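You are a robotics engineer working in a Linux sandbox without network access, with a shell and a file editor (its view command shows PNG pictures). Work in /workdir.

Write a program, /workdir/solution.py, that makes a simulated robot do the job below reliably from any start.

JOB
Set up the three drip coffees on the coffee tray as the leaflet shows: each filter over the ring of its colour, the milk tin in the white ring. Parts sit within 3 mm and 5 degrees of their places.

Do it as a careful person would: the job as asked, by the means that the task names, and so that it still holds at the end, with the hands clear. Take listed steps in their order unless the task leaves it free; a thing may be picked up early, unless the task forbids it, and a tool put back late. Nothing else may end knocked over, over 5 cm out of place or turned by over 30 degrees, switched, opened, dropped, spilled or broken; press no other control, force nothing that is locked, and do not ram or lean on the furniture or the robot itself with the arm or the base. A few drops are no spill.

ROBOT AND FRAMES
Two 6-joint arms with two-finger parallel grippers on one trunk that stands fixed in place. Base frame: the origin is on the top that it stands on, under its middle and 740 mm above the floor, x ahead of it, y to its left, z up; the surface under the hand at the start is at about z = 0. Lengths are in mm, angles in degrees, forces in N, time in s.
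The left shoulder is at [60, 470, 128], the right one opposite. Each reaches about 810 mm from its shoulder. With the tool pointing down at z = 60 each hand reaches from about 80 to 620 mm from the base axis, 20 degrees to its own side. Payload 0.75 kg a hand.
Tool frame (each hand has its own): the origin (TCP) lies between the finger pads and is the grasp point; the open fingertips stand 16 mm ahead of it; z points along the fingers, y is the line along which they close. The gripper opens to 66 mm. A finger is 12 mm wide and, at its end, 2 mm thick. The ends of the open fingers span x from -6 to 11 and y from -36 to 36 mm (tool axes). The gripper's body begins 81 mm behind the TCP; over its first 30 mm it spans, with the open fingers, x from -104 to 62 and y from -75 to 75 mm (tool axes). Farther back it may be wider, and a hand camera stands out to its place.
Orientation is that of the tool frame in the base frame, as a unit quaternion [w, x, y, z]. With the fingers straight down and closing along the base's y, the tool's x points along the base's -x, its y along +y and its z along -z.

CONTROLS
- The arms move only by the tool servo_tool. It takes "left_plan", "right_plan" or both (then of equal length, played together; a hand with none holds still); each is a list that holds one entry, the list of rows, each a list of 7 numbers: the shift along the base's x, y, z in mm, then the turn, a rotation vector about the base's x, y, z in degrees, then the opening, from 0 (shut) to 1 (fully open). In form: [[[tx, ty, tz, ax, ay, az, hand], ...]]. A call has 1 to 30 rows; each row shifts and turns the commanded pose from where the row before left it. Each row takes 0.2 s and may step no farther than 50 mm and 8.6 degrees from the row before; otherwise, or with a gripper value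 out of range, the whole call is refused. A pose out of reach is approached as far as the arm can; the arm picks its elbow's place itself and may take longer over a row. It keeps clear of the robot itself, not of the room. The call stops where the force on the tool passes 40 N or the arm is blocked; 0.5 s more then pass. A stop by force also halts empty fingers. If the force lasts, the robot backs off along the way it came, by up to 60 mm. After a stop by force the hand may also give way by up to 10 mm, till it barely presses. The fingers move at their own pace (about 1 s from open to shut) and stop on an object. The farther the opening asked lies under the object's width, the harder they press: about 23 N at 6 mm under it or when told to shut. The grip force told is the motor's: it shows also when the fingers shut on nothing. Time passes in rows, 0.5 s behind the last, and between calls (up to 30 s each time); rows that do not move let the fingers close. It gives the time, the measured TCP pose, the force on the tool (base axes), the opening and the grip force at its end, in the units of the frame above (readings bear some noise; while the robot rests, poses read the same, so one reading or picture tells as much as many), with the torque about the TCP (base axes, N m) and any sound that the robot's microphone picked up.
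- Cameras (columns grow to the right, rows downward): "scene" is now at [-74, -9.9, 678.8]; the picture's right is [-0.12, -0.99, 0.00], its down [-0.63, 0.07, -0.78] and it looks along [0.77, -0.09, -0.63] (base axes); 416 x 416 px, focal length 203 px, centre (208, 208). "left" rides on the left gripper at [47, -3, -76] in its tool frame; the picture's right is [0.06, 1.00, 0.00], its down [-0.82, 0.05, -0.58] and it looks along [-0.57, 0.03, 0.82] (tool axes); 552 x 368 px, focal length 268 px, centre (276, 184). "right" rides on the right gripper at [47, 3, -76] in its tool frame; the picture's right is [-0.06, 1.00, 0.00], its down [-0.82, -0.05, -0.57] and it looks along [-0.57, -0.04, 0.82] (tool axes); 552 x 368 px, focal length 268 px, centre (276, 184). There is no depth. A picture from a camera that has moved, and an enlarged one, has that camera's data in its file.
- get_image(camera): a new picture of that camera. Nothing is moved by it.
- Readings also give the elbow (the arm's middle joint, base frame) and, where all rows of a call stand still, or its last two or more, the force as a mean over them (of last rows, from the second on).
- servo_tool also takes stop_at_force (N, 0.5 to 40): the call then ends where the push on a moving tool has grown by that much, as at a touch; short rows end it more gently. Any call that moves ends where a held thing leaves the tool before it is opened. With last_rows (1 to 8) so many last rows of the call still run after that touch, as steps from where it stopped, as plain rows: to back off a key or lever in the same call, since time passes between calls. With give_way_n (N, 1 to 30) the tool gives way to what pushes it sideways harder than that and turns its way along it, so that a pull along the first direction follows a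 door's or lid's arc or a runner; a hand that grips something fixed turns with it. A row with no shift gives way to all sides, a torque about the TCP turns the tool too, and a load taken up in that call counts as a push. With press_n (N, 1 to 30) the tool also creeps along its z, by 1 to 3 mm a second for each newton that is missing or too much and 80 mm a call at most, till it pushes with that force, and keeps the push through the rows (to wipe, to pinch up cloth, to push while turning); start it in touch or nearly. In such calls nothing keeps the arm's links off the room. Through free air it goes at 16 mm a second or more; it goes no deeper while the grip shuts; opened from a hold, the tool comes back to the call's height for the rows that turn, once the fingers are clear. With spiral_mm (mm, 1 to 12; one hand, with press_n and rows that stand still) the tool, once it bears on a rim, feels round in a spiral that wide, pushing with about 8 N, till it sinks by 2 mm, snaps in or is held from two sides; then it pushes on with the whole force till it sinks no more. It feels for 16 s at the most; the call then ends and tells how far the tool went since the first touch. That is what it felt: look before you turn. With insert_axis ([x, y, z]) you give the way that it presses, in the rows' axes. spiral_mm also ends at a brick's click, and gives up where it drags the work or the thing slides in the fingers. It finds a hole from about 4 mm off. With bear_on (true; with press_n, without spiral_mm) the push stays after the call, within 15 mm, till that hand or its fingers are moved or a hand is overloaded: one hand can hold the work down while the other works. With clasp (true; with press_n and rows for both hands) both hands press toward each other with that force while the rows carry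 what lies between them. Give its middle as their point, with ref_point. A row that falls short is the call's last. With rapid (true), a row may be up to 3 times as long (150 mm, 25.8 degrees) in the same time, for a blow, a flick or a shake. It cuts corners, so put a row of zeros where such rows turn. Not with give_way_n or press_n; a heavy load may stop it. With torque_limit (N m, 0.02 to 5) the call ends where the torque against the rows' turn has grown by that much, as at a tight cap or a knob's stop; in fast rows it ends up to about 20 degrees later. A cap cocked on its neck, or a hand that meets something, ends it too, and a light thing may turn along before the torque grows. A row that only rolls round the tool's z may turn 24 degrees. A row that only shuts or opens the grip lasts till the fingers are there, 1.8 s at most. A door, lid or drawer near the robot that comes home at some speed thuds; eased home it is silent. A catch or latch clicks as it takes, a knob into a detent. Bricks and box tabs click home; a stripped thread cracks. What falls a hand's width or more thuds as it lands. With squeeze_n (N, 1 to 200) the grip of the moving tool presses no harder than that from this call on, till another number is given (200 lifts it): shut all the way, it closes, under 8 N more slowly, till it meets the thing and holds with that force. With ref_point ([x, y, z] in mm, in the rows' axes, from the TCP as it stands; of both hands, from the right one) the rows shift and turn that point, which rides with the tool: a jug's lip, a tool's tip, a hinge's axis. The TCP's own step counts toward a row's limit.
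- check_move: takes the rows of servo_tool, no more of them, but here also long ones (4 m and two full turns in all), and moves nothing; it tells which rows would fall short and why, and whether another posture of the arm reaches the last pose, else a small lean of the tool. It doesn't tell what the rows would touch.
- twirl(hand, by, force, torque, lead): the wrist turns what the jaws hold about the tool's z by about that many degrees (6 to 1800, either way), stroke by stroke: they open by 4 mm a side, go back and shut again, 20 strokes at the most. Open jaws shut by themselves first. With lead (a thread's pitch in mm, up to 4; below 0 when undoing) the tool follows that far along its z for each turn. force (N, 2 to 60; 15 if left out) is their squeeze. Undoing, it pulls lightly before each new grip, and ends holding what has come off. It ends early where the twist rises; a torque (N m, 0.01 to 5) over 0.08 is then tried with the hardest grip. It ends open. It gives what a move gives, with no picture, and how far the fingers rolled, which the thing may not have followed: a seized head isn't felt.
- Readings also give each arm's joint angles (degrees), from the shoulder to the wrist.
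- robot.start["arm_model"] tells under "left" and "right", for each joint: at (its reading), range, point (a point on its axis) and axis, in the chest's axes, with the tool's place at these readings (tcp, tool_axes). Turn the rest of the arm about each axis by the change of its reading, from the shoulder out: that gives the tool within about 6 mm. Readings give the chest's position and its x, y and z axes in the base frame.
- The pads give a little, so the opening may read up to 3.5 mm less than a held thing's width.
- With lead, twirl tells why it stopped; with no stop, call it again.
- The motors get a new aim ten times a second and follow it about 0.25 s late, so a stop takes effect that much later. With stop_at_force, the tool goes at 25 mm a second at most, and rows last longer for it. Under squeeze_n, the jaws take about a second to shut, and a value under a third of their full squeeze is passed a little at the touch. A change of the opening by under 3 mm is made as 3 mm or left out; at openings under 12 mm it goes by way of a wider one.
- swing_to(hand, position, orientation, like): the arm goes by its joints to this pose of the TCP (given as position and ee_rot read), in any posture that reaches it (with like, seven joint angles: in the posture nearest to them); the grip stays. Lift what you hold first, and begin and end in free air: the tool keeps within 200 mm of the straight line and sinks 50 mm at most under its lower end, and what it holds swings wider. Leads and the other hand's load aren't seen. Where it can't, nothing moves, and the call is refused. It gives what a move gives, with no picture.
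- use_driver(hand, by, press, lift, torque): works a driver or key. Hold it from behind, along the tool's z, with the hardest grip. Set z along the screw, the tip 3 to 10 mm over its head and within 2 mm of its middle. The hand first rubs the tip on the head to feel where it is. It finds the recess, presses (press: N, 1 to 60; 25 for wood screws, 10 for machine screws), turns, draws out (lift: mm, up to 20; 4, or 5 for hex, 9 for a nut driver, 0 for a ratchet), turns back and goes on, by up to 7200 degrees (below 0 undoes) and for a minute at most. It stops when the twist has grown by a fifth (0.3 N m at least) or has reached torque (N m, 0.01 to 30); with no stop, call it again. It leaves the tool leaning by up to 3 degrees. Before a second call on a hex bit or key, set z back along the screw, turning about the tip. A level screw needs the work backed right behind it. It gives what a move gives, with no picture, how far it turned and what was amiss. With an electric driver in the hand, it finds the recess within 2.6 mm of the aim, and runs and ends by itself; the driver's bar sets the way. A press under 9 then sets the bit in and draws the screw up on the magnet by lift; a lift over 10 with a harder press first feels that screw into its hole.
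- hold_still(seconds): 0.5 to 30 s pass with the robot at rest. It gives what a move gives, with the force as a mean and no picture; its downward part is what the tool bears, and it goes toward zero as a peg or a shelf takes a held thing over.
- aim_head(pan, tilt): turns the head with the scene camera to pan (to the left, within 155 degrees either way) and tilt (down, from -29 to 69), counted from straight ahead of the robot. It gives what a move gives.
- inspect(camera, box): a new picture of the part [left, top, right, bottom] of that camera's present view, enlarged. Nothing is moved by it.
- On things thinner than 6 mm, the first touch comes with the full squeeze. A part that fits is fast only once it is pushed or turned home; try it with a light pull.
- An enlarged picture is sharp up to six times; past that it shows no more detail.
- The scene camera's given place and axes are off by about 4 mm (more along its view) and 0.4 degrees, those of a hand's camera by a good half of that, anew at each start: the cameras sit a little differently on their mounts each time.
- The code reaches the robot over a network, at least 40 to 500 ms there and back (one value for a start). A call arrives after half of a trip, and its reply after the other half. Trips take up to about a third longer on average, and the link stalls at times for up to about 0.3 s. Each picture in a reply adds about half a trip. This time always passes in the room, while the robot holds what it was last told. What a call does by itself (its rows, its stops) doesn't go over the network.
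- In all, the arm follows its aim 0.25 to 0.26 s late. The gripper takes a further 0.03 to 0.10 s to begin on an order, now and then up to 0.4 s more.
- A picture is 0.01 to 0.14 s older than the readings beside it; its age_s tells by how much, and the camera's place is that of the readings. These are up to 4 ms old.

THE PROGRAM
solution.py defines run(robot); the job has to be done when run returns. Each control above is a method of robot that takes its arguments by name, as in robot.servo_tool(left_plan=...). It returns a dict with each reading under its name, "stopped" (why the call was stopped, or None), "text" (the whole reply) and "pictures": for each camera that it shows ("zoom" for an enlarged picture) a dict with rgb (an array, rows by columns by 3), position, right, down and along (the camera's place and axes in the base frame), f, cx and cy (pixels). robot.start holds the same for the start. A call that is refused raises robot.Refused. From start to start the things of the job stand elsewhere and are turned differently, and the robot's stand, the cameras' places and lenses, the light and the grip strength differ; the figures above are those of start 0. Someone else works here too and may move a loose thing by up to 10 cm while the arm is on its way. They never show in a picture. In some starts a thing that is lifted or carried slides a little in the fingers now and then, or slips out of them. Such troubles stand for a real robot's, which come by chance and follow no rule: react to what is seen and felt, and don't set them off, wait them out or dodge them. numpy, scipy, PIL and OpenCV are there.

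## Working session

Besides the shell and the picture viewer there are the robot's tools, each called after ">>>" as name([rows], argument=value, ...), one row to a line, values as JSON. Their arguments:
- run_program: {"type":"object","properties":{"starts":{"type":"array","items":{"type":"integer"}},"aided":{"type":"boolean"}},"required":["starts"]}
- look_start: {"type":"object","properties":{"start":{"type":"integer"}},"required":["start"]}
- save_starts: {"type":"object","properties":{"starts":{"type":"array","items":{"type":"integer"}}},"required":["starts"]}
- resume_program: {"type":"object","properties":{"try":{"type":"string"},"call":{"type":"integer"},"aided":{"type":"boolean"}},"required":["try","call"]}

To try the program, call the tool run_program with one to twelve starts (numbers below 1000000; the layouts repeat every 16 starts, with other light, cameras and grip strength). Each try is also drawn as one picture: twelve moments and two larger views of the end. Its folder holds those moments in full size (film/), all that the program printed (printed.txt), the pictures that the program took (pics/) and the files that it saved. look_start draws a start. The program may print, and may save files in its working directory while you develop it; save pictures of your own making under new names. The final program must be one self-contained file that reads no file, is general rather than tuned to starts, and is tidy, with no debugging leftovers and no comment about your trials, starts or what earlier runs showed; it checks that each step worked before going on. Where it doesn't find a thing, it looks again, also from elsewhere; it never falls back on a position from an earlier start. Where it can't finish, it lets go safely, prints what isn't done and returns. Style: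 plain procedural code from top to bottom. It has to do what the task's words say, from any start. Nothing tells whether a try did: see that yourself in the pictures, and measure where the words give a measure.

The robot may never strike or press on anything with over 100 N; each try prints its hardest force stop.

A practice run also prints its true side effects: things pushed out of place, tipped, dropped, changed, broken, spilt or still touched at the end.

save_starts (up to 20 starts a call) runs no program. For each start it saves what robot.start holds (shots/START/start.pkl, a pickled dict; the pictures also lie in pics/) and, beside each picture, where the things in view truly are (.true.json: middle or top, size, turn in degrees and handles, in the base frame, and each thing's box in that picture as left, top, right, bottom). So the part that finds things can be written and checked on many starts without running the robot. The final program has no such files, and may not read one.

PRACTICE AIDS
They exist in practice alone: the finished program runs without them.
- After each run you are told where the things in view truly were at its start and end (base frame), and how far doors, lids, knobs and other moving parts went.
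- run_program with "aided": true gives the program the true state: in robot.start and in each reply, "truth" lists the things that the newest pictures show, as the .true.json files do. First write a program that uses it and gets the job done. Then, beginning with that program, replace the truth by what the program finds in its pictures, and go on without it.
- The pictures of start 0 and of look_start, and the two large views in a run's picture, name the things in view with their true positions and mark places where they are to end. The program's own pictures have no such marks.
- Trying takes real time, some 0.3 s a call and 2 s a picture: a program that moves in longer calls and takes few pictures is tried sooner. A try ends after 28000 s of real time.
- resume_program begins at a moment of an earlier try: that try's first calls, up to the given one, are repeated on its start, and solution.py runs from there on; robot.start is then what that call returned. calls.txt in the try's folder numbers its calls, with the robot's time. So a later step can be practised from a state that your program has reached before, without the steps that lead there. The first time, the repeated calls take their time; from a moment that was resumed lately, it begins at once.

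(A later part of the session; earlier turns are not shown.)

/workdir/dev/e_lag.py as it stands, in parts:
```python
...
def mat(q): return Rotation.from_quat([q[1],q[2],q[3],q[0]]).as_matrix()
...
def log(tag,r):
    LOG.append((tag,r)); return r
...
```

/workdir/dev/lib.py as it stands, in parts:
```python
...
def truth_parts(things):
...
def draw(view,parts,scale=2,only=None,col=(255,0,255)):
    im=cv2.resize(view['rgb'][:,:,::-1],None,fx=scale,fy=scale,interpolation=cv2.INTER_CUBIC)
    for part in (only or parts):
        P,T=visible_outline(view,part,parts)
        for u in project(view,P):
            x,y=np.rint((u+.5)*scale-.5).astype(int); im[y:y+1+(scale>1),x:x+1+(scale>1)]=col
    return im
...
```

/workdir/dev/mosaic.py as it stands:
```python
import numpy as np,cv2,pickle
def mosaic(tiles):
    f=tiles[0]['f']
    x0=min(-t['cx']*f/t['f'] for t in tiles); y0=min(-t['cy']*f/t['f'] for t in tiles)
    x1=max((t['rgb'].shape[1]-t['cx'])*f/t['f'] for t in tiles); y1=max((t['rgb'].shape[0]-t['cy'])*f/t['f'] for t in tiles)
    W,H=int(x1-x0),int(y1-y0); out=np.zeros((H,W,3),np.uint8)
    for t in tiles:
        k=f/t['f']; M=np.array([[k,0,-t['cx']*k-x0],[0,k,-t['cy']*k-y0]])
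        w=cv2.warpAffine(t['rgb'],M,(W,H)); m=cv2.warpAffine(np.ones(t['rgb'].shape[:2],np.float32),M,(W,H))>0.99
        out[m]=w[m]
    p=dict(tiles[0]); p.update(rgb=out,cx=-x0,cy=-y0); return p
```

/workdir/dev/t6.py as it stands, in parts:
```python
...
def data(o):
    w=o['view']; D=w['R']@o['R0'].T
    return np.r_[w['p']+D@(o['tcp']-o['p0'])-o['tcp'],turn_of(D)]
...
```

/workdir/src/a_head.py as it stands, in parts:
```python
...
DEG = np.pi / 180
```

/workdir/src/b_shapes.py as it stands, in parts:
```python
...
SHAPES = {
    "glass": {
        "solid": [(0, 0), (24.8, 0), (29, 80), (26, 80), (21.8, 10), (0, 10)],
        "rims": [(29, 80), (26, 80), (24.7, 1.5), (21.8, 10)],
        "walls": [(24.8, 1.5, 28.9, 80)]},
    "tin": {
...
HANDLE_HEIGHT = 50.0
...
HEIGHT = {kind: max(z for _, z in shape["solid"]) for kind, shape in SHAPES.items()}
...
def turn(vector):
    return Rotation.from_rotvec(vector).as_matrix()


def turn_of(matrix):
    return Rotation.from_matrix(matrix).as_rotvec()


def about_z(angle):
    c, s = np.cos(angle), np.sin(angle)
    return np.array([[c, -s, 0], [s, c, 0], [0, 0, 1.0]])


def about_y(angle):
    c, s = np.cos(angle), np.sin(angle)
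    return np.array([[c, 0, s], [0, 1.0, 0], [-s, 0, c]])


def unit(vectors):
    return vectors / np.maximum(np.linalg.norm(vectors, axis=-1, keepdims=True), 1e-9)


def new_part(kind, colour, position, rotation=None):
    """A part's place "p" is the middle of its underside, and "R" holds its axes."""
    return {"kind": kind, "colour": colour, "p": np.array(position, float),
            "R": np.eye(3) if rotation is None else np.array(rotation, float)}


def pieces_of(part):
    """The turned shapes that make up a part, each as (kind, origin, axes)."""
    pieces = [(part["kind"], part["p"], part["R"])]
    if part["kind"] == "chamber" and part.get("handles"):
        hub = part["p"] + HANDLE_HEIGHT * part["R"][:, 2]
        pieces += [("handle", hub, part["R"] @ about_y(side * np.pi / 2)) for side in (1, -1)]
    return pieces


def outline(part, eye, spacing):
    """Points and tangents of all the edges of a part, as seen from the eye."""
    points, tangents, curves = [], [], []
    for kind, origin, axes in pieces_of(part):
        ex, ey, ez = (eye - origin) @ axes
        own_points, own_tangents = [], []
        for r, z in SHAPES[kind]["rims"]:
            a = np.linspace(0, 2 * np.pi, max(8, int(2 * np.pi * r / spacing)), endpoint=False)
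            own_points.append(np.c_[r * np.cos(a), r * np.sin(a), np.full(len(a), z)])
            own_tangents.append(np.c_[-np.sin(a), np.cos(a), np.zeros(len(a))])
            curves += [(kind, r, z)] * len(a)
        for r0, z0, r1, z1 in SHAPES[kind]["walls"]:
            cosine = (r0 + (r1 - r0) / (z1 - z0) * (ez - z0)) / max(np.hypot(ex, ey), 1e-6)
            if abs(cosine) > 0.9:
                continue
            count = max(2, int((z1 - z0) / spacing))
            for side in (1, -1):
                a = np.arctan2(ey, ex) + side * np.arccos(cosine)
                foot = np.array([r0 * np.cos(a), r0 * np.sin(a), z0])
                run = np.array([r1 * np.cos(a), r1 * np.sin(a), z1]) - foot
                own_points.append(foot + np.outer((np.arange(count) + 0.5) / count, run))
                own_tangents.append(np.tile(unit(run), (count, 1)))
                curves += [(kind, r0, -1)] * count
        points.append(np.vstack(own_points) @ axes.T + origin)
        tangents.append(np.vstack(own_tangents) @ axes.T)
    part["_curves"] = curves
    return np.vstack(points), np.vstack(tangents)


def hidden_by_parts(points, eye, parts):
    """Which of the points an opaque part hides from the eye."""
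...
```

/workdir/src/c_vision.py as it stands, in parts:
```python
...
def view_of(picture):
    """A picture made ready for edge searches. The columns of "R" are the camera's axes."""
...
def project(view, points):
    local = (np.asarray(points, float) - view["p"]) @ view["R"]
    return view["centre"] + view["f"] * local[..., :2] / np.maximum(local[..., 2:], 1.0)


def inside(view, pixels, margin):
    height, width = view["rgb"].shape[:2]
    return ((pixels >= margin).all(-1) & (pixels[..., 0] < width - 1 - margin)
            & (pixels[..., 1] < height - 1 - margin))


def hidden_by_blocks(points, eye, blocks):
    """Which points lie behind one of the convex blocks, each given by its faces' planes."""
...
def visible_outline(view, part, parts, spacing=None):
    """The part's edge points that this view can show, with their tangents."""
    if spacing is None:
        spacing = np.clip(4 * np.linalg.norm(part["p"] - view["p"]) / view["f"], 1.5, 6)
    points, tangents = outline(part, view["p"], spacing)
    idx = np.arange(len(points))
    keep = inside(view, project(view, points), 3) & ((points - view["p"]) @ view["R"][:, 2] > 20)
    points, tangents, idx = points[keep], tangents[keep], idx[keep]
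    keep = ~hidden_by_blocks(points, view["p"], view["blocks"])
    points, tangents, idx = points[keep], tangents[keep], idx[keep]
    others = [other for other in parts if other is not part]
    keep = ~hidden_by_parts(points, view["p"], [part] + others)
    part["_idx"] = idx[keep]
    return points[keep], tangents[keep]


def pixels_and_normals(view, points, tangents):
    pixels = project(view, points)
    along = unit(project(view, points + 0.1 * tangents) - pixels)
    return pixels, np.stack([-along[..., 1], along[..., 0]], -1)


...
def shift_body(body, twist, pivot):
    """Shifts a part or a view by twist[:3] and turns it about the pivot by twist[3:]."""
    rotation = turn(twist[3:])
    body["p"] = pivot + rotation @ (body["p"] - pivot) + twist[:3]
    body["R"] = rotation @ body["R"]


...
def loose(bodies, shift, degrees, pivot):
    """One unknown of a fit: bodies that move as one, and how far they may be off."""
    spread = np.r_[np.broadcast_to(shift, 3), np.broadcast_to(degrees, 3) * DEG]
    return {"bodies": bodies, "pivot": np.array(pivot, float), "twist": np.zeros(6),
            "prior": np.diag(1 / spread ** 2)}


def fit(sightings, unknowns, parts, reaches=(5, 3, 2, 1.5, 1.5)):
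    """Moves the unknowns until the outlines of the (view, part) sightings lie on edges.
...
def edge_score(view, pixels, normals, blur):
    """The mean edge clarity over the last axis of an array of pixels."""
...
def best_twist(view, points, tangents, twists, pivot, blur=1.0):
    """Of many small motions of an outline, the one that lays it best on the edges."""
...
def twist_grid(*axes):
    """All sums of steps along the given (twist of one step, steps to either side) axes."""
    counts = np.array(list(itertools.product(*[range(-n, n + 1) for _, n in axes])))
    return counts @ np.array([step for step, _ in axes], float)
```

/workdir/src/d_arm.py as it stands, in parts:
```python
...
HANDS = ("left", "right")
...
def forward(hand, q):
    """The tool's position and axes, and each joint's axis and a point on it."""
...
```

```bash
cd /workdir; cat > dev/t11.py <<'E'
exec(open('dev/t10.py').read().split('for s in')[0])
def jq(r,h):
    a=np.array(r[h+'_joint angles']); return a[[0,1,3,4,5,6]]*DEG
for s in (3,5,6,9,11):
    L=pickle.load(open(f'runs/008_start{s}/log.pkl','rb'))
    for h in HANDS:
        S=[r for t,r in L if t=='step '+h]
        for G in (S[:16],S[16:]):
            if not G: continue
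            Q=np.array([jq(g['r'],h) for g in G]); Qi=np.array([g['q'] for g in G])
            lag=(np.array([g['qc'] for g in G])-Q)[1:]/DEG; dq=np.diff(Q,axis=0)/DEG
            out=[]
            for j in range(6):
                m=abs(dq[:,j])>.15; 
                up,dn=lag[m&(dq[:,j]>0),j],lag[m&(dq[:,j]<0),j]
                out.append('%5.2f+-%.2f(%.2f)'%((up.mean()+dn.mean())/2,(up.mean()-dn.mean())/2,np.sqrt((up.var()+dn.var())/2)) if len(up) and len(dn) else '      -          ')
            e=np.array([g['r'][h+'_position']-forward(h,q)[0] for g,q in zip(G,Q)]); w=np.array([turn_of(mat(g['r'][h+'_ee_rot'])@forward(h,q)[1].T) for g,q in zip(G,Q)])/DEG
            print(s,h[0],' '.join(out),'\n      pos-fk',e.mean(0),e.std(0),'rot',w.mean(0),w.std(0))
print(G[0]['r']['text'])
E
python3 dev/t11.py 2>&1 | grep -v Warn; python3 - <<'E'
import pickle
for s in (0,3):
    S=pickle.load(open(f'/workdir/shots/{s}/start.pkl','rb')); print(S['arm_model']['right'], S['chest position'] if 'chest position' in S else S.keys())
E
```

```text
3 l -87.10+--0.56(0.48) -1.30+-0.82(0.17) -0.68+-0.54(0.24) -0.38+--0.32(0.20) -0.01+-0.15(0.22)  1.25+--0.70(0.41) 
      pos-fk [  -0.2  -791.13    0.23] [0.17 4.66 0.37] rot [  0.06  -0.05 -87.96] [0.26 0.07 0.11]
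3 r  0.02+-0.30(0.08) -0.88+-0.47(0.10) -0.59+-0.47(0.05)  0.07+--0.01(0.03)  0.01+-0.04(0.17)  0.11+-0.27(0.11) 
      pos-fk [-0.33 -0.15  0.16] [0.17 0.19 0.31] rot [ 0.02 -0.03 -0.05] [0.04 0.07 0.07]
3 r  0.00+-0.32(0.11) -1.26+-0.74(0.13) -0.54+-0.52(0.29) -0.01+--0.01(0.06) -0.27+-0.18(0.32)  0.07+-0.22(0.15) 
      pos-fk [-0.26 -0.19  0.2 ] [0.3  0.27 0.4 ] rot [ 0.04 -0.03 -0.03] [0.06 0.05 0.07]
5 l -88.35+--0.38(0.53) -1.45+-0.70(0.14) -0.27+-0.37(0.13)  0.17+--0.16(0.30) -0.33+--0.01(0.22) -0.26+--0.36(0.60) 
      pos-fk [  -0.26 -792.03    0.47] [0.22 5.24 0.37] rot [  0.04  -0.05 -87.95] [0.31 0.05 0.13]
5 r  0.03+-0.35(0.12) -0.91+-0.61(0.09) -0.42+-0.47(0.17)  0.02+--0.01(0.04) -0.04+-0.05(0.08)  0.02+-0.24(0.10) 
      pos-fk [-0.33 -0.11  0.13] [0.19 0.24 0.23] rot [-0.   -0.04 -0.02] [0.04 0.04 0.06]
5 r -0.02+-0.25(0.05) -1.37+-0.83(0.15) -0.44+-0.62(0.26) -0.04+--0.00(0.03) -0.27+-0.16(0.25)  0.02+-0.12(0.10) 
      pos-fk [-0.2  -0.29  0.34] [0.22 0.2  0.36] rot [ 0.03 -0.03 -0.05] [0.04 0.07 0.06]
6 l -86.70+--0.65(0.23) -1.46+-0.76(0.08) -0.17+-0.29(0.37) -0.44+--0.23(0.18) -0.31+--0.01(0.28)  1.50+--0.73(0.24) 
      pos-fk [  -0.27 -780.9     0.34] [0.31 3.06 0.3 ] rot [  0.19  -0.03 -88.01] [0.24 0.09 0.21]
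6 r  0.05+-0.22(0.05) -0.90+-0.49(0.13) -0.53+-0.57(0.24) -0.00+-0.02(0.00) -0.02+-0.20(0.20)  0.04+-0.21(0.02) 
      pos-fk [-0.31 -0.18  0.05] [0.14 0.19 0.2 ] rot [ 0.01 -0.03 -0.01] [0.04 0.06 0.06]
6 r -0.02+-0.25(0.06) -1.12+-0.69(0.08) -0.97+-0.50(0.19) -0.00+--0.04(0.14)  0.08+-0.10(0.16)  0.05+-0.23(0.12) 
      pos-fk [-0.15 -0.29  0.32] [0.25 0.22 0.35] rot [ 0.05 -0.02 -0.06] [0.07 0.06 0.06]
9 l -84.31+--0.09(0.66) -1.23+-0.70(0.03) -0.58+-0.40(0.18)       -           -0.18+-0.02(0.14)  4.07+--0.09(0.74) 
      pos-fk [  -0.27 -758.05    0.29] [ 0.22 10.37  0.34] rot [ -0.1   -0.04 -87.92] [0.19 0.07 0.22]
9 r -0.07+-0.36(0.10) -0.95+-0.57(0.12) -0.51+-0.50(0.17)  0.00+-0.02(0.06) -0.03+-0.11(0.20)  0.00+-0.18(0.11) 
      pos-fk [-0.35 -0.15  0.13] [0.18 0.16 0.26] rot [ 0.02 -0.05 -0.  ] [0.05 0.05 0.05]
9 r -0.04+-0.23(0.07) -1.44+-0.63(0.24) -0.36+-0.46(0.26) -0.01+--0.09(0.02) -0.21+-0.00(0.25)  0.04+-0.10(0.11) 
      pos-fk [-0.28 -0.26  0.35] [0.22 0.25 0.32] rot [ 0.04 -0.01 -0.03] [0.04 0.07 0.04]
11 l -87.47+--0.57(0.18) -1.57+-0.71(0.11) -0.24+-0.24(0.19) -0.14+--0.28(0.05) -0.40+-0.03(0.28)  0.69+--0.59(0.20) 
      pos-fk [  -0.31 -786.89    0.4 ] [0.29 7.87 0.28] rot [  0.14  -0.06 -88.08] [0.21 0.07 0.14]
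11 r -0.07+-0.34(0.12) -0.82+-0.49(0.11) -0.53+-0.54(0.15)  0.08+--0.01(0.04)  0.06+-0.11(0.14) -0.07+-0.23(0.13) 
      pos-fk [-0.32 -0.15 -0.  ] [0.16 0.16 0.22] rot [ 0.   -0.02 -0.04] [0.04 0.08 0.06]
11 r -0.04+-0.28(0.11) -1.56+-0.75(0.14) -0.23+-0.53(0.26)  0.09+-0.03(0.09) -0.35+-0.16(0.21) -0.02+-0.21(0.16) 
      pos-fk [-0.18 -0.3   0.37] [0.29 0.31 0.37] rot [ 0.04 -0.03 -0.04] [0.05 0.07 0.06]
time: 45.6
left_position: [300.5, 429.3, 295.4]
left_ee_rot: [-0.008, 0.0, 1.0, 0.001]
left_ft_force: [1.3, -1.1, -0.6]
left_torque: [0.03, 0.03, 0.01]
left_opening: 66.0
left_gripper_force: 0.0
left_joint angles: [9.5, -19.8, 0.0, 97.4, 0.0, 103.4, 9.4]
left_elbow: [15.0, 478.1, 430.0]
right_position: [471.4, -80.2, 198.4]
right_ee_rot: [0.201, -0.366, 0.905, 0.081]
right_ft_force: [0.0, -0.2, -1.7]
right_torque: [0.08, -0.06, -0.03]
right_opening: 66.0
right_gripper_force: 0.0
right_joint angles: [43.4, 25.5, 0.0, 63.4, 0.3, 66.2, -0.7]
right_elbow: [193.0, -344.8, 373.0]
right joints allow a turn about the tool's z of: [170.0, -170.0]
chest position: [-0.0, 0.0, 128.1]
chest axes: [[1.0, 0.0, 0.0], [0.0, 1.0, 0.0], [0.0, 0.0, 1.0]]
head pan, tilt: [-5.9, 50.0]
{'at': [40.44, 6.31, 0.0, 83.55, 0.05, 91.33, 40.01], 'range': [[-175.0, 175.0], [-104.0, 70.0], [0.0, 0.0], [2.0, 178.0], [-175.0, 175.0], [-105.0, 126.0], [-175.0, 175.0]], 'point': [[60.0, -470.0, -48.0], [60.0, -470.0, 0.0], [60.0, -470.0, 0.0], [130.2, -410.2, 291.7], [282.4, -280.5, 292.1], [358.5, -215.6, 292.4], [356.8, -217.0, 187.6]], 'axis': [[0.0, 0.0, 1.0], [-0.6486, 0.7611, 0.0], [0.0, 0.0, 0.0], [-0.6486, 0.7611, 0.0], [0.7611, 0.6486, 0.0023], [-0.6487, 0.7611, 0.0009], [-0.0165, -0.0129, -0.9998]], 'slides': [False, False, False, False, False, False, False], 'tcp': [355.3, -218.2, 92.7], 'tool_axes':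 [[-0.9999, -0.0066, 0.0158], [-0.0068, 0.9999, -0.0128], [-0.0157, -0.0129, -0.9998]]} [0.1, 0.1, 127.9]
{'at': [41.07, 9.11, 0.0, 79.93, 0.05, 92.25, 40.73], 'range': [[-175.0, 175.0], [-104.0, 70.0], [0.0, 0.0], [2.0, 178.0], [-175.0, 175.0], [-105.0, 126.0], [-175.0, 175.0]], 'point': [[60.0, -470.0, -48.0], [60.0, -470.0, 0.0], [60.0, -470.0, 0.0], [140.1, -400.2, 286.8], [290.9, -268.8, 290.2], [366.3, -203.1, 291.9], [364.4, -204.6, 187.2]], 'axis': [[0.0, 0.0, 1.0], [-0.657, 0.7539, 0.0], [0.0, 0.0, 0.0], [-0.657, 0.7539, 0.0], [0.7538, 0.6569, 0.0168], [-0.657, 0.7539, 0.0008], [-0.0174, -0.0141, -0.9997]], 'slides': [False, False, False, False, False, False, False], 'tcp': [362.9, -205.9, 92.2], 'tool_axes': [[-0.9998, -0.0051, 0.0167], [-0.0053, 0.9999, -0.014], [-0.0166, -0.0141, -0.9998]]} [-0.0, -0.2, 127.8]
```

```bash
cd /workdir; cat > dev/data.py <<'E'
# loaders for the survey logs
from mosaic import mosaic
def log_of(s):
    d='007' if s in (0,1,2,4,7,8,10,13) else '008'
    return pickle.load(open(f'/workdir/runs/{d}_start{s}/log.pkl','rb'))
def things_of(L):
    known={}
    for t,r in L[:12]:
        tr=r.get('truth',[]) if isinstance(r,dict) else []
        for th in (tr if not isinstance(tr,dict) else tr['things']): known[(th['name'],tuple(th['centre']))]=th
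    return list(known.values())
E
cat > dev/t12.py <<'E'
exec(open('dev/lib.py').read()); exec(open('dev/data.py').read())
ims=[]
for s in range(16):
    L=log_of(s); T=things_of(L)
    names=set()
    for t,r in L:
        for th in r.get('truth',[]): 
            if not any(k in th['name'].split() for k in ('glass','tin','plate','chamber','disc','lid','tray')): names.add((th['name'],tuple(th['centre']),tuple(th['size']),th['yaw'],th['tilt']))
    print(s,len(T),names,[(t['name'].split()[-1],t['tilt']) for t in T if t['tilt']>0])
    ims.append(L[0][1]['pictures']['scene']['rgb'][130:330,40:376])
cv2.imwrite('viz/a.png',np.vstack([np.hstack(ims[4*i:4*i+4]) for i in range(4)])[:,:,::-1])
E
python3 dev/t12.py
```

```text
0 16 set() [('glass', 10), ('disc', 12)]
1 16 set() [('lid', 19), ('lid', 2), ('plate', 19), ('disc', 11)]
2 16 set() [('lid', 17), ('lid', 2), ('chamber', 13)]
3 16 set() [('lid', 17), ('chamber', 16)]
4 16 set() [('lid', 13), ('plate', 19), ('chamber', 19), ('disc', 17)]
5 16 set() [('lid', 12)]
6 16 set() [('lid', 12)]
7 16 set() [('glass', 12), ('lid', 2), ('disc', 11)]
8 16 set() [('glass', 17), ('plate', 16)]
9 16 set() [('disc', 12), ('lid', 16)]
10 16 set() [('disc', 16), ('lid', 2), ('glass', 11)]
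11 16 set() []
12 16 set() [('glass', 10), ('plate', 14), ('lid', 15)]
13 16 set() [('glass', 11), ('lid', 16), ('plate', 18), ('plate', 16), ('chamber', 22)]
14 16 set() [('disc', 16)]
15 16 set() [('lid', 16)]
```

View /workdir/viz/a.png

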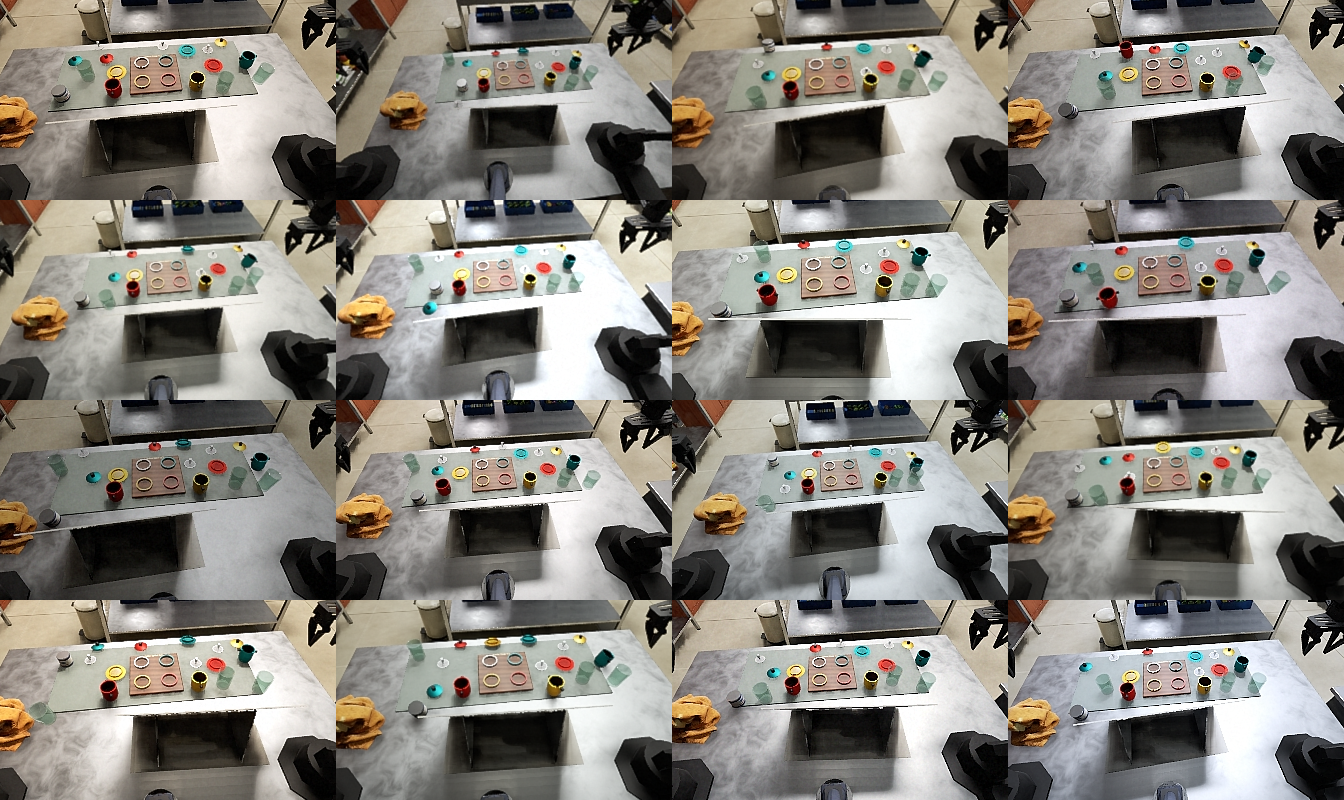

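```bash
cd /workdir; python3 - <<'E'
import re
p='src/b_shapes.py'; s=open(p).read()
s=s.replace('''    points, tangents, curves = [], [], []
    for kind, origin, axes in pieces_of(part):''','''    points, tangents = [], []
    for start, end in part.get("lines", []):
        count = max(2, int(np.linalg.norm(end - start) / spacing))
        line = start + np.outer((np.arange(count) + 0.5) / count, end - start)
        points.append(line @ part["R"].T + part["p"])
        tangents.append(np.tile(part["R"] @ unit(end - start), (count, 1)))
    for kind, origin, axes in pieces_of(part):''')
s=s.replace('''            curves += [(kind, r, z)] * len(a)\n''','').replace('''                curves += [(kind, r0, -1)] * count\n''','').replace('''    part["_curves"] = curves\n''','')
s=s.replace('''    pieces = [(part["kind"], part["p"], part["R"])]
''','''    pieces = [(part["kind"], part["p"], part["R"])] if part["kind"] in SHAPES else []
''')
open(p,'w').write(s)
p='src/c_vision.py'; s=open(p).read()
s=s.replace('''    idx = np.arange(len(points))\n''','').replace('points, tangents, idx = points[keep], tangents[keep], idx[keep]','points, tangents = points[keep], tangents[keep]').replace('''    part["_idx"] = idx[keep]\n''','')
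open(p,'w').write(s)
E
cp -r src src_v0
cat > dev/t13.py <<'E'
# mat size + scene camera error using truth
exec(open('dev/lib.py').read()); exec(open('dev/data.py').read())
for s in range(16):
    L=log_of(s); T=things_of(L); parts=truth_parts(T)
    w=view_of(mosaic([r['pictures']['zoom'] for t,r in L if t=='tile'])); p0,R0=w['p'].copy(),w['R'].copy()
    use=[p for p in parts if not p.get('tilt')]
    for p in use:
        if p['kind']!='ring': p['p'][2]=8 if p['p'][2]>4 else 0
    PT=[visible_outline(w,p,parts) for p in use]; P=np.vstack([a for a,b in PT]);Tn=np.vstack([b for a,b in PT])
    ax=w['R'].T*DEG
    tw,sc=best_twist(w,P,Tn,twist_grid((np.r_[0,0,0,ax[0]*.1],14),(np.r_[0,0,0,ax[1]*.1],14),(np.r_[0,0,0,ax[2]*.3],3),(np.r_[w['R'][:,2]*5,0,0,0],2)),w['p'],1.5)
    shift_body(w,-tw,w['p']); u=loose([w],8,1,w['p']); sup=fit([(w,p) for p in use],[u],parts,(6,4,3,2,1.5))
    tr=[t for t in T if 'tray' in t['name']][0]; c=np.array(tr['centre']); out=[]
    for a,b,n in (((335,-300),(335,300),0),((668,-300),(668,300),0),((360,395),(640,395),1),((360,-395),(640,-395),1)):
        m=new_part('mat',None,[0,c[1],8]); m['lines']=np.array([[[*a,0],[*b,0]]],float)
        P,Tn=visible_outline(w,m,parts); e=np.eye(3)[n]
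        tw,sc=best_twist(w,P,Tn,twist_grid((np.r_[e*.5,0,0,0],30),([0,0,0,0,0,.2*DEG],8)),P.mean(0)); out+=[a[n]+tw[n]-(c[0] if n==0 else 0),tw[5]/DEG]
    print(s,c,'cam',w['p']-p0,turn_of(w['R']@R0.T)/DEG,'mat',np.array(out),'tin',[round(a,2) for (a,b),p in zip(sup,use) if p['kind']=='tin'])
E
python3 dev/t13.py
```

```text
0 [482. -20.  21.] cam [ 0.6  -1.12 -5.45] [-0.51  0.18 -0.12] mat [-139.5    0.   178.5    0.   398.5   -0.2 -399.5    0. ] tin []
1 [ 482. -120.   21.] cam [-0.77 -2.21 -0.17] [-0.01 -0.05 -0.03] mat [-140.     0.   178.5    0.   399.5    0.  -398.5    0.2] tin []
2 [482. -20.  21.] cam [ 4.34  2.03 -9.9 ] [-0.32 -0.05  0.03] mat [-139.5    0.   178.5    0.   398.5    0.  -399.     0.2] tin []
3 [482. -20.  21.] cam [ 1.33  3.66 -5.99] [ 0.12 -0.07 -0.23] mat [-139.5    0.   178.5    0.   398.5    0.2 -399.     0. ] tin []
4 [482. -70.  21.] cam [-0.16 -2.29  1.72] [-0.1  -0.41 -0.01] mat [-139.5    0.   178.5    0.   399.     0.  -399.     0. ] tin []
5 [482. -20.  21.] cam [-1.03  1.31 -3.05] [-0.1  -0.06 -0.14] mat [-139.5    0.   178.5    0.   399.     0.4 -399.     0.2] tin []
6 [482. -20.  21.] cam [ 4.63 -2.28 -4.98] [ 0.01 -0.18 -0.07] mat [-139.5    0.   179.     0.   398.5    0.2 -399.     0. ] tin []
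7 [482. -20.  21.] cam [-5.92 -0.18  1.3 ] [-0.29 -0.02  0.04] mat [-139.5    0.   178.5    0.   398.5    0.  -399.     0.2] tin []
8 [482. -20.  21.] cam [ 8.09  2.8  -8.63] [ 0.19 -0.24 -0.3 ] mat [-139.5    0.   178.5    0.   398.5    0.  -399.     0. ] tin []
9 [482. -20.  21.] cam [-1.36  3.46 -4.73] [-0.27  0.27 -0.57] mat [-139.5    0.   179.     0.   399.     0.2 -399.     0. ] tin []
10 [482. -70.  21.] cam [ 0.95  0.95 -6.89] [-0.1  -0.1  -0.19] mat [-139.5    0.   178.5    0.   398.5    0.2 -399.     0.2] tin []
11 [490. -24.  21.] cam [-0.8  -2.14 -2.7 ] [-0.14 -0.03  0.22] mat [-140.    -0.4  178.5   -0.4  398.5   -0.6 -400.    -0.4] tin []
12 [482. -20.  21.] cam [-4.89 -0.57 -2.75] [-0.12 -0.06 -0.19] mat [-139.5    0.   179.     0.   398.5    0.  -399.5   -0.4] tin []
13 [482. -70.  21.] cam [ 0.4  -4.58 -1.97] [0.05 0.27 0.11] mat [-139.5    0.   178.5    0.   399.     0.2 -399.    -0.2] tin []
14 [487. -26.  21.] cam [ 1.31 -0.01 -6.05] [0.12 0.12 0.03] mat [-139.    -0.8  179.    -0.8  397.5   -0.8 -399.5   -1. ] tin []
15 [481. -18.  21.] cam [ 6.8  -1.89 -1.42] [ 0.12 -0.43  0.07] mat [-139.5    0.   179.     0.   398.5    0.  -399.5   -0.2] tin []
```

```bash
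cd /workdir; cat > src/e_survey.py <<'E'
# ---------------------------------------------------------------- finding things

COLOURS = ("teal", "gold", "red")
HUES = {"red": 0, "gold": 45, "teal": 182}
PAINTED = {"plate": (34, 8), "chamber": (28.4, 38), "lid": (21, 12), "ring": (28.7, 12),
           "disc": (14, 3), "tin": (14, 52), "glass": (27, 45)}
COUNT = {"tin": 1, "glass": 3, "plate": 3, "chamber": 3, "disc": 3, "lid": 3}
FOOT = 24.0
MAT_FROM, MAT_TO, MAT_TOP = np.array([-139.5, -399]), np.array([178.5, 399]), 8.0
TRAY_HALF, TRAY_TOP, RING_OFFSET = 102.5, 22.0, 52.0
WORK_AREA = np.array([[270.0, -600], [720, 430]])


def stitched(whole, tiles):
    """Enlarged pictures of one view as one picture, each as bright as the whole view."""
    f = tiles[0]["f"]
    corner = np.min([[-tile["cx"], -tile["cy"]] for tile in tiles], 0)
    size = np.max([tile["rgb"].shape[1::-1] - np.array([tile["cx"], tile["cy"]])
                   for tile in tiles], 0) - corner
    size = tuple(int(side) for side in size)
    total, weights = 0, 1e-6
    for tile in tiles:
        height, width = tile["rgb"].shape[:2]
        scale = f / whole["f"]
        left, top = np.rint([whole["cx"] - tile["cx"] / scale, whole["cy"] - tile["cy"] / scale])
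        crop = whole["rgb"][int(top):int(top + height / scale), int(left):int(left + width / scale)]
        levels = np.linspace(2, 98, 13)
        toned = np.interp(tile["rgb"], np.r_[0, np.percentile(tile["rgb"], levels), 256],
                          np.r_[0, np.percentile(crop, levels), 256]).astype(np.float32)
        rows, columns = np.arange(height), np.arange(width)
        feather = np.outer(np.minimum(rows, rows[::-1]) + 0.1,
                           np.minimum(columns, columns[::-1]) + 0.1).astype(np.float32)
        shift = np.c_[np.eye(2), -np.array([tile["cx"], tile["cy"]]) - corner]
        weight = cv2.warpAffine(feather, shift, size)[..., None]
        total = total + weight * cv2.warpAffine(toned, shift, size, borderMode=cv2.BORDER_REPLICATE)
        weights = weights + weight
    return dict(tiles[0], rgb=np.uint8(np.minimum(total / weights + 0.5, 255)),
                cx=-corner[0], cy=-corner[1])


def head_view(robot, world, corners):
    """An enlarged view from the head that holds all the given points."""
    head = world["head"]
    pixels = project(head, corners)
    low, high = pixels.min(0), pixels.max(0)
    counts = np.ceil((high - low) / 66).astype(int)
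    last = np.array(head["rgb"].shape[1::-1]) - 70
    tiles = []
    for cell in np.ndindex(*counts):
        first = (low + high) / 2 + 66 * (np.array(cell) - (counts - 1) / 2) - 35
        left, top = (int(v) for v in np.clip(first, 0, last))
        reply = robot.inspect(camera="scene", box=[left, top, left + 70, top + 70])
        tiles.append(reply["pictures"]["zoom"])
    picture = tiles[0] if len(tiles) == 1 else stitched(world["whole"], tiles)
    return dict(view_of(picture), p=head["p"], R=head["R"])


def box_corners(low, high):
    return np.array(list(itertools.product(*zip(low, high))), float)


def paint_of(view, part, parts):
    """The colour that most of the part's painted face shows, or None."""
    r, z = PAINTED[part["kind"]]
    a = np.linspace(0, 2 * np.pi, 40, endpoint=False)
    points = np.c_[r * np.cos(a), r * np.sin(a), np.full(40, z)] @ part["R"].T + part["p"]
    points = points[inside(view, project(view, points), 1)]
    points = points[~hidden_by_blocks(points, view["p"], view["blocks"])]
    points = points[~hidden_by_parts(points, view["p"], [part] + parts)]
    if len(points) < 3:
        return None
    column, row = np.rint(project(view, points)).astype(int).T
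    hue, saturation, _ = cv2.cvtColor(view["tones"][row, column][None], cv2.COLOR_RGB2HSV)[0].T
    for colour, middle in HUES.items():
        if np.mean((np.abs((hue - middle + 180) % 360 - 180) < 22) & (saturation > 0.42)) > 0.5:
            return colour
    return None


def beyond_mat(mat, places):
    """For each place (x, y), the way to it from the nearest point of the mat."""
    local = (places - mat["p"][:2]) @ mat["R"][:2, :2]
    return (local - np.clip(local, MAT_FROM, MAT_TO)) @ mat["R"][:2, :2].T


def depth_in_mat(mat, place):
    """How far inside the mat's edge a place lies; less than zero outside."""
    local = (place[:2] - mat["p"][:2]) @ mat["R"][:2, :2]
    return min((local - MAT_FROM).min(), (MAT_TO - local).min())


def resting(mat, places):
    """How an upright part rests at each place: on the mat, off it, or tipped over its edge."""
    beyond = beyond_mat(mat, places)
    gap = np.linalg.norm(beyond, axis=1)
    tilt = np.where((gap > 0) & (gap < FOOT), np.arcsin(MAT_TOP / (FOOT + gap)), 0)
    height = np.where(gap > 0, FOOT * np.sin(tilt), MAT_TOP)
    hinge = unit(np.c_[-beyond[:, 1], beyond[:, 0], np.zeros(len(gap))])
    return np.c_[places, height], turn(hinge * tilt[:, None])


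def scan(view, kind, area, poses_at, parts, step=2.0):
    """How well a part's outline fits at each place of a grid over the area."""
    xs, ys = np.arange(area[0][0], area[1][0], step), np.arange(area[0][1], area[1][1], step)
    grid = np.stack(np.meshgrid(xs, ys, indexing="ij"), -1)
    scores = np.zeros(grid.shape[:2], np.float32)
    span = int(70 / step)
    for i, j in itertools.product(range(0, len(xs), span), range(0, len(ys), span)):
        block = grid[i:i + span, j:j + span]
        positions, rotations = poses_at(block.reshape(-1, 2))
        sample = new_part(kind, None, positions.mean(0), rotations[len(rotations) // 2])
        points, tangents = outline(sample, view["p"], 4.0)
        seen = ~hidden_by_parts(points, view["p"], [sample] + parts)
        if seen.sum() < 10:
            continue
        _, normals = pixels_and_normals(view, points[seen], tangents[seen])
        local = (points[seen] - sample["p"]) @ sample["R"]
        pixels = project(view, local @ rotations.transpose(0, 2, 1) + positions[:, None])
        scores[i:i + span, j:j + span] = edge_score(view, pixels, normals, 1.5).reshape(
            block.shape[:2])
    return grid, scores


def peaks(grid, scores, count):
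    """The places of the best local maxima."""
    top = np.argwhere((scores == cv2.dilate(scores, np.ones((11, 11)))) & (scores > 0))
    top = top[np.argsort(-scores[tuple(top.T)])[:count]]
    return grid[tuple(top.T)]


def rests_level(world, part):
    depth = depth_in_mat(world["mat"], part["p"])
    return part["R"][2, 2] > np.cos(4 * DEG) and (depth > 4 or depth < -FOOT - 3)


def freedom(world, part):
    """The unknown for a part at rest: it keeps its height and stays level where it must."""
    if rests_level(world, part):
        return loose([part], [5, 5, 0.2], [0.1, 0.1, 3], part["p"])
    return loose([part], [5, 5, 1.5], [4, 4, 3], part["p"])


def tilts_and_shifts(shift, shifts, degrees, tilts):
    steps = np.diag([shift, shift, 0, degrees * DEG, degrees * DEG, 0])
    return twist_grid((steps[0], shifts), (steps[1], shifts), (steps[3], tilts), (steps[4], tilts))


def settle(view, world, part, parts):
    """Fits a part that was roughly found, and returns the share of its outline that fits."""
    if not rests_level(world, part):
        points, tangents = visible_outline(view, part, parts)
        if len(points) > 10:
            pivot = points.mean(0)
            twist, _ = best_twist(view, points, tangents, tilts_and_shifts(1.5, 2, 3, 4), pivot)
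            shift_body(part, twist, pivot)
    share, count = fit([(view, part)], [freedom(world, part)], parts, (4, 3, 2, 1.5))[0]
    return share * min(1, count / 40)


def turn_handles(views, part, parts):
    """Turns a chamber about its axis till its handles lie on their edges."""
    start, scores = part["R"], []
    angles = np.arange(-90, 90, 3) * DEG
    hub = part["p"] + HANDLE_HEIGHT * start[:, 2]
    for angle in angles:
        score = 0
        for view, side in itertools.product(views, (1, -1)):
            handle = new_part("handle", None, hub, start @ about_z(angle) @ about_y(side * np.pi / 2))
            points, tangents = visible_outline(view, handle, parts + [dict(part, handles=False)], 1.5)
            if len(points):
                pixels, normals = pixels_and_normals(view, points, tangents)
                score += edge_score(view, pixels, normals, 1.0) * len(points)
                middle = project(view, handle["p"] + 35 * handle["R"][:, 2])
                if inside(view, middle, 1):
                    tone = view["tones"][int(middle[1] + 0.5), int(middle[0] + 0.5)]
                    score += 0.2 * len(points) * np.exp(-np.ptp(tone) / 25 - tone.max() / 100)
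        scores.append(score)
    part["R"], part["handles"] = start @ about_z(angles[np.argmax(scores)]), True


def middle_of(part):
    return part["p"] + part["R"][:, 2] * HEIGHT[part["kind"]] / 2


def claims_same_place(view, part, other):
    """Whether two finds overlap in the room, or show as one thing in the picture."""
    if np.linalg.norm((middle_of(part) - middle_of(other))[:2]) < 40:
        return True
    tops = [each["p"] + each["R"][:, 2] * SHAPES[each["kind"]]["rims"][0][1] for each in (part, other)]
    rays = unit(np.array(tops) - view["p"])
    return np.linalg.norm(rays[0] - rays[1]) * np.linalg.norm(tops[0] - view["p"]) < 14


def find_parts(view, world, wanted, area, known):
    """Finds upright parts, given as (kind, colour), that are not among the known ones."""
    wanted, found, candidates = list(wanted), [], []
    for kind in {kind for kind, _ in wanted}:
        grid, scores = scan(view, kind, area, lambda places: resting(world["mat"], places), known)
        for position, rotation in zip(*resting(world["mat"], peaks(grid, scores, 14))):
            part = new_part(kind, None, position, rotation)
            if not any(claims_same_place(view, part, other) for other in known):
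                candidates.append(part)
    stale = candidates
    while wanted and candidates:
        for part in stale:
            part["share"] = settle(view, world, part, known + found)
            part["colour"] = paint_of(view, part, known + found)
            if part["kind"] == "glass" and part["colour"] == "teal":
                part["colour"], part["share"] = None, 0.8 * part["share"]
        fitting = [part for part in candidates if (part["kind"], part["colour"]) in wanted]
        best = max(fitting, key=lambda part: part["share"], default=None)
        if best is None or best["share"] < 0.42:
            break
        found.append(best)
        wanted.remove((best["kind"], best["colour"]))
        candidates = [part for part in candidates if not claims_same_place(view, part, best)
                      and any(part["kind"] == kind for kind, _ in wanted)]
        stale = [part for part in candidates if np.linalg.norm(part["p"] - best["p"]) < 130]
    for part in found:
        if part["kind"] == "chamber":
            turn_handles([view], part, [other for other in known + found if other is not part])
    return found


def level_at(height):
    return lambda places: (np.c_[places, np.full(len(places), height)],
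                           np.tile(np.eye(3), (len(places), 1, 1)))


def find_rings(view, parts):
    """The tray's four rings by colour, and the tray's middle and axes; None if unclear."""
    grid, scores = scan(view, "ring", [[330, -330], [660, 280]], level_at(TRAY_TOP), parts)
    corners = box_corners([-RING_OFFSET] * 2, [RING_OFFSET] * 2)
    best = (-np.inf,)
    for yaw in np.arange(-45, 45, 1.5) * DEG:
        offsets = corners @ about_z(yaw)[:2, :2].T
        total = sum(cv2.warpAffine(scores, np.c_[np.eye(2), -offset[::-1] / 2], scores.shape[::-1])
                    for offset in offsets)
        best = max(best, (total.max(), yaw, total.argmax()))
    tray = new_part("tray", None, [*grid.reshape(-1, 2)[best[2]], TRAY_TOP], about_z(best[1]))
    rings = [new_part("ring", None, tray["p"] + tray["R"][:, :2] @ corner) for corner in corners]
    body = loose(rings + [tray], [5, 5, 0.1], [0.05, 0.05, 3], tray["p"])
    fit([(view, ring) for ring in rings], [body], parts, (5, 4, 3, 2))
    for ring in rings:
        ring["colour"] = paint_of(view, ring, parts) or "white"
    rings = {ring["colour"]: ring for ring in rings}
    return (rings, tray) if len(rings) == 4 else None


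def find_mat(view, tray):
    """The mat, which lies under the tray."""
    mat = new_part("mat", None, [*tray["p"][:2], MAT_TOP], tray["R"])
    corners = np.c_[box_corners(MAT_FROM, MAT_TO), np.zeros(4)]
    mat["lines"] = corners[[[0, 1], [1, 3], [3, 2], [2, 0]]]
    steps = np.diag([1, 1, 0, 0, 0, 0.25 * DEG])
    twists = twist_grid((steps[0], 8), (steps[1], 8), (steps[5], 8))
    twist, _ = best_twist(view, *visible_outline(view, mat, []), twists, mat["p"], 1.5)
    shift_body(mat, twist, mat["p"])
    return mat


def refine_head(view, world):
    """Corrects the head camera's height and tilt, by the things that lie level."""
    fixed = list(world["rings"].values()) + [world["mat"]]
    unknowns = [loose([view], [0.1, 0.1, 6], [0.5, 0.5, 0.01], world["tray"]["p"]),
                loose(list(world["rings"].values()) + [world["tray"]], [5, 5, 0.05],
                      [0.02, 0.02, 2], world["tray"]["p"]),
                loose([world["mat"]], [5, 5, 0.05], [0.02, 0.02, 2], world["mat"]["p"])]
    unknowns += [freedom(world, part) for part in world["parts"]]
    fit([(view, part) for part in fixed + world["parts"]], unknowns, world["parts"],
        (5, 4, 3, 2, 2, 1.5, 1.5))
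    world["head"].update(p=view["p"], R=view["R"])


def all_wanted():
    return [(kind, colour) for kind, count in COUNT.items()
            for colour in (COLOURS if kind in ("plate", "chamber", "lid") else [None] * count)]


E
cat > dev/t14.py <<'E'
exec(open('dev/lib.py').read()); exec(open('dev/data.py').read())
import time
def do(s):
    L=log_of(s); truth=truth_parts(things_of(L)); t0=time.time()
    whole=L[0][1]['pictures']['scene']; tiles=[r['pictures']['zoom'] for t,r in L if t=='tile']
    world={'head':view_of(whole),'whole':whole}; view=view_of(stitched(whole,tiles)); p0,R0=view['p'].copy(),view['R'].copy()
    world['rings'],world['tray']=find_rings(view,[]); world['mat']=find_mat(view,world['tray']); world['parts']=[]
    refine_head(view,world)
    world['parts']=find_parts(view,world,all_wanted(),WORK_AREA,list(world['rings'].values()))
    refine_head(view,world); t1=time.time()
    A=[];B=[];M=[]
    for p in world['parts']+list(world['rings'].values()):
        c=[t for t in truth if t['kind']==p['kind'] and t['colour']==p['colour']]
        if not c: print('   no truth',p['kind'],p['p'],'%.2f'%p['share']); continue
        t=min(c,key=lambda t:np.linalg.norm(middle_of(t)-middle_of(p))); M.append((p,t))
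    A=np.array([middle_of(p) for p,t in M]);B=np.array([middle_of(t) for p,t in M])
    ok=np.linalg.norm(A-B,axis=1)<15; X=np.c_[np.tile([1,0],ok.sum()),np.tile([0,1],ok.sum()),np.c_[-A[ok,1],A[ok,0]].ravel()]
    k=np.linalg.lstsq(X,(B-A)[ok,:2].ravel(),rcond=None)[0]; E=B-A-np.c_[k[0]-k[2]*A[:,1],k[1]+k[2]*A[:,0],0*A[:,0]]
    print(s,'n',len(world['parts']),'t %.0f'%(t1-t0),'minshare %.2f'%min(p['share'] for p in world['parts']),'cam',view['p']-p0,turn_of(view['R']@R0.T)/DEG,'med',np.median(abs(E),0))
    for (p,t),e in zip(M,E):
        tilt=np.degrees(np.arccos(min(1,p['R'][2,2]))); dy=(np.degrees(np.arctan2(p['R'][1,0],p['R'][0,0])-np.arctan2(t['R'][1,0],t['R'][0,0]))+90)%180-90
        if np.linalg.norm(e[:2])>1.8 or abs(e[2])>2 or abs(tilt-t.get('tilt',0))>3 or (p['kind']=='chamber' and abs(dy)>3): print('   ',p['kind'],p['colour'],p['p'],'e',e,'tilt %.0f/%d'%(tilt,t.get('tilt',0)),'dyaw %.0f'%dy,'%.2f'%p.get('share',0))
    cv2.imwrite(f'viz/d{s}.png',draw(view,world['parts']+list(world['rings'].values())+[world['mat']],1))
    pickle.dump({k:v for k,v in world.items()},open(f'/tmp/world{s}.pkl','wb'))
for s in (eval(sys.argv[1]) if len(sys.argv)>1 else range(16)): do(s)
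E
export OMP_NUM_THREADS=1 OPENBLAS_NUM_THREADS=1; (python3 dev/t14.py 'range(8)' > /tmp/a.txt 2>&1 & python3 dev/t14.py 'range(8,16)' > /tmp/b.txt 2>&1; wait); cat /tmp/a.txt /tmp/b.txt
```

```text
Traceback (most recent call last):
  File "/workdir/dev/t14.py", line 25, in <module>
    for s in (eval(sys.argv[1]) if len(sys.argv)>1 else range(16)): do(s)
                                                                    ~~^^^
  File "/workdir/dev/t14.py", line 7, in do
    world['rings'],world['tray']=find_rings(view,[]); world['mat']=find_mat(view,world['tray']); world['parts']=[]
    ^^^^^^^^^^^^^^^^^^^^^^^^^^^^
TypeError: cannot unpack non-iterable NoneType object
Traceback (most recent call last):
  File "/workdir/dev/t14.py", line 25, in <module>
    for s in (eval(sys.argv[1]) if len(sys.argv)>1 else range(16)): do(s)
                                                                    ~~^^^
  File "/workdir/dev/t14.py", line 7, in do
    world['rings'],world['tray']=find_rings(view,[]); world['mat']=find_mat(view,world['tray']); world['parts']=[]
    ^^^^^^^^^^^^^^^^^^^^^^^^^^^^
TypeError: cannot unpack non-iterable NoneType object
```

```bash
cd /workdir; cat > /tmp/x.py <<'E'
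exec(open('dev/lib.py').read()); exec(open('dev/data.py').read())
L=log_of(0);whole=L[0][1]['pictures']['scene']; tiles=[r['pictures']['zoom'] for t,r in L if t=='tile']
view=view_of(stitched(whole,tiles))
grid, scores = scan(view, "ring", [[330, -330], [660, 280]], level_at(TRAY_TOP), [])
P=peaks(grid,scores,6); print(P,np.sort(scores.ravel())[-3:])
R=[new_part('ring',None,[*p,22]) for p in P]
for r in R:
    print(paint_of(view,r,[]), view['tones'][tuple(project(view,r['p']+[28.7,0,12]).astype(int)[::-1])])
cv2.imwrite('viz/a.png',draw(view,R,1))
E
python3 /tmp/x.py
```

```text
[[ 542.  -64.]
 [ 438.   40.]
 [ 436.  -64.]
 [ 544.   40.]
 [ 434. -184.]
 [ 434.  158.]] [0.35 0.35 0.38]
None [164.9  207.26 200.21]
None [239.72 219.22 158.4 ]
None [242.18 158.96 148.12]
None [253.23 249.48 240.83]
gold [216.86 204.41 133.91]
red [226.1   90.51  81.97]
```

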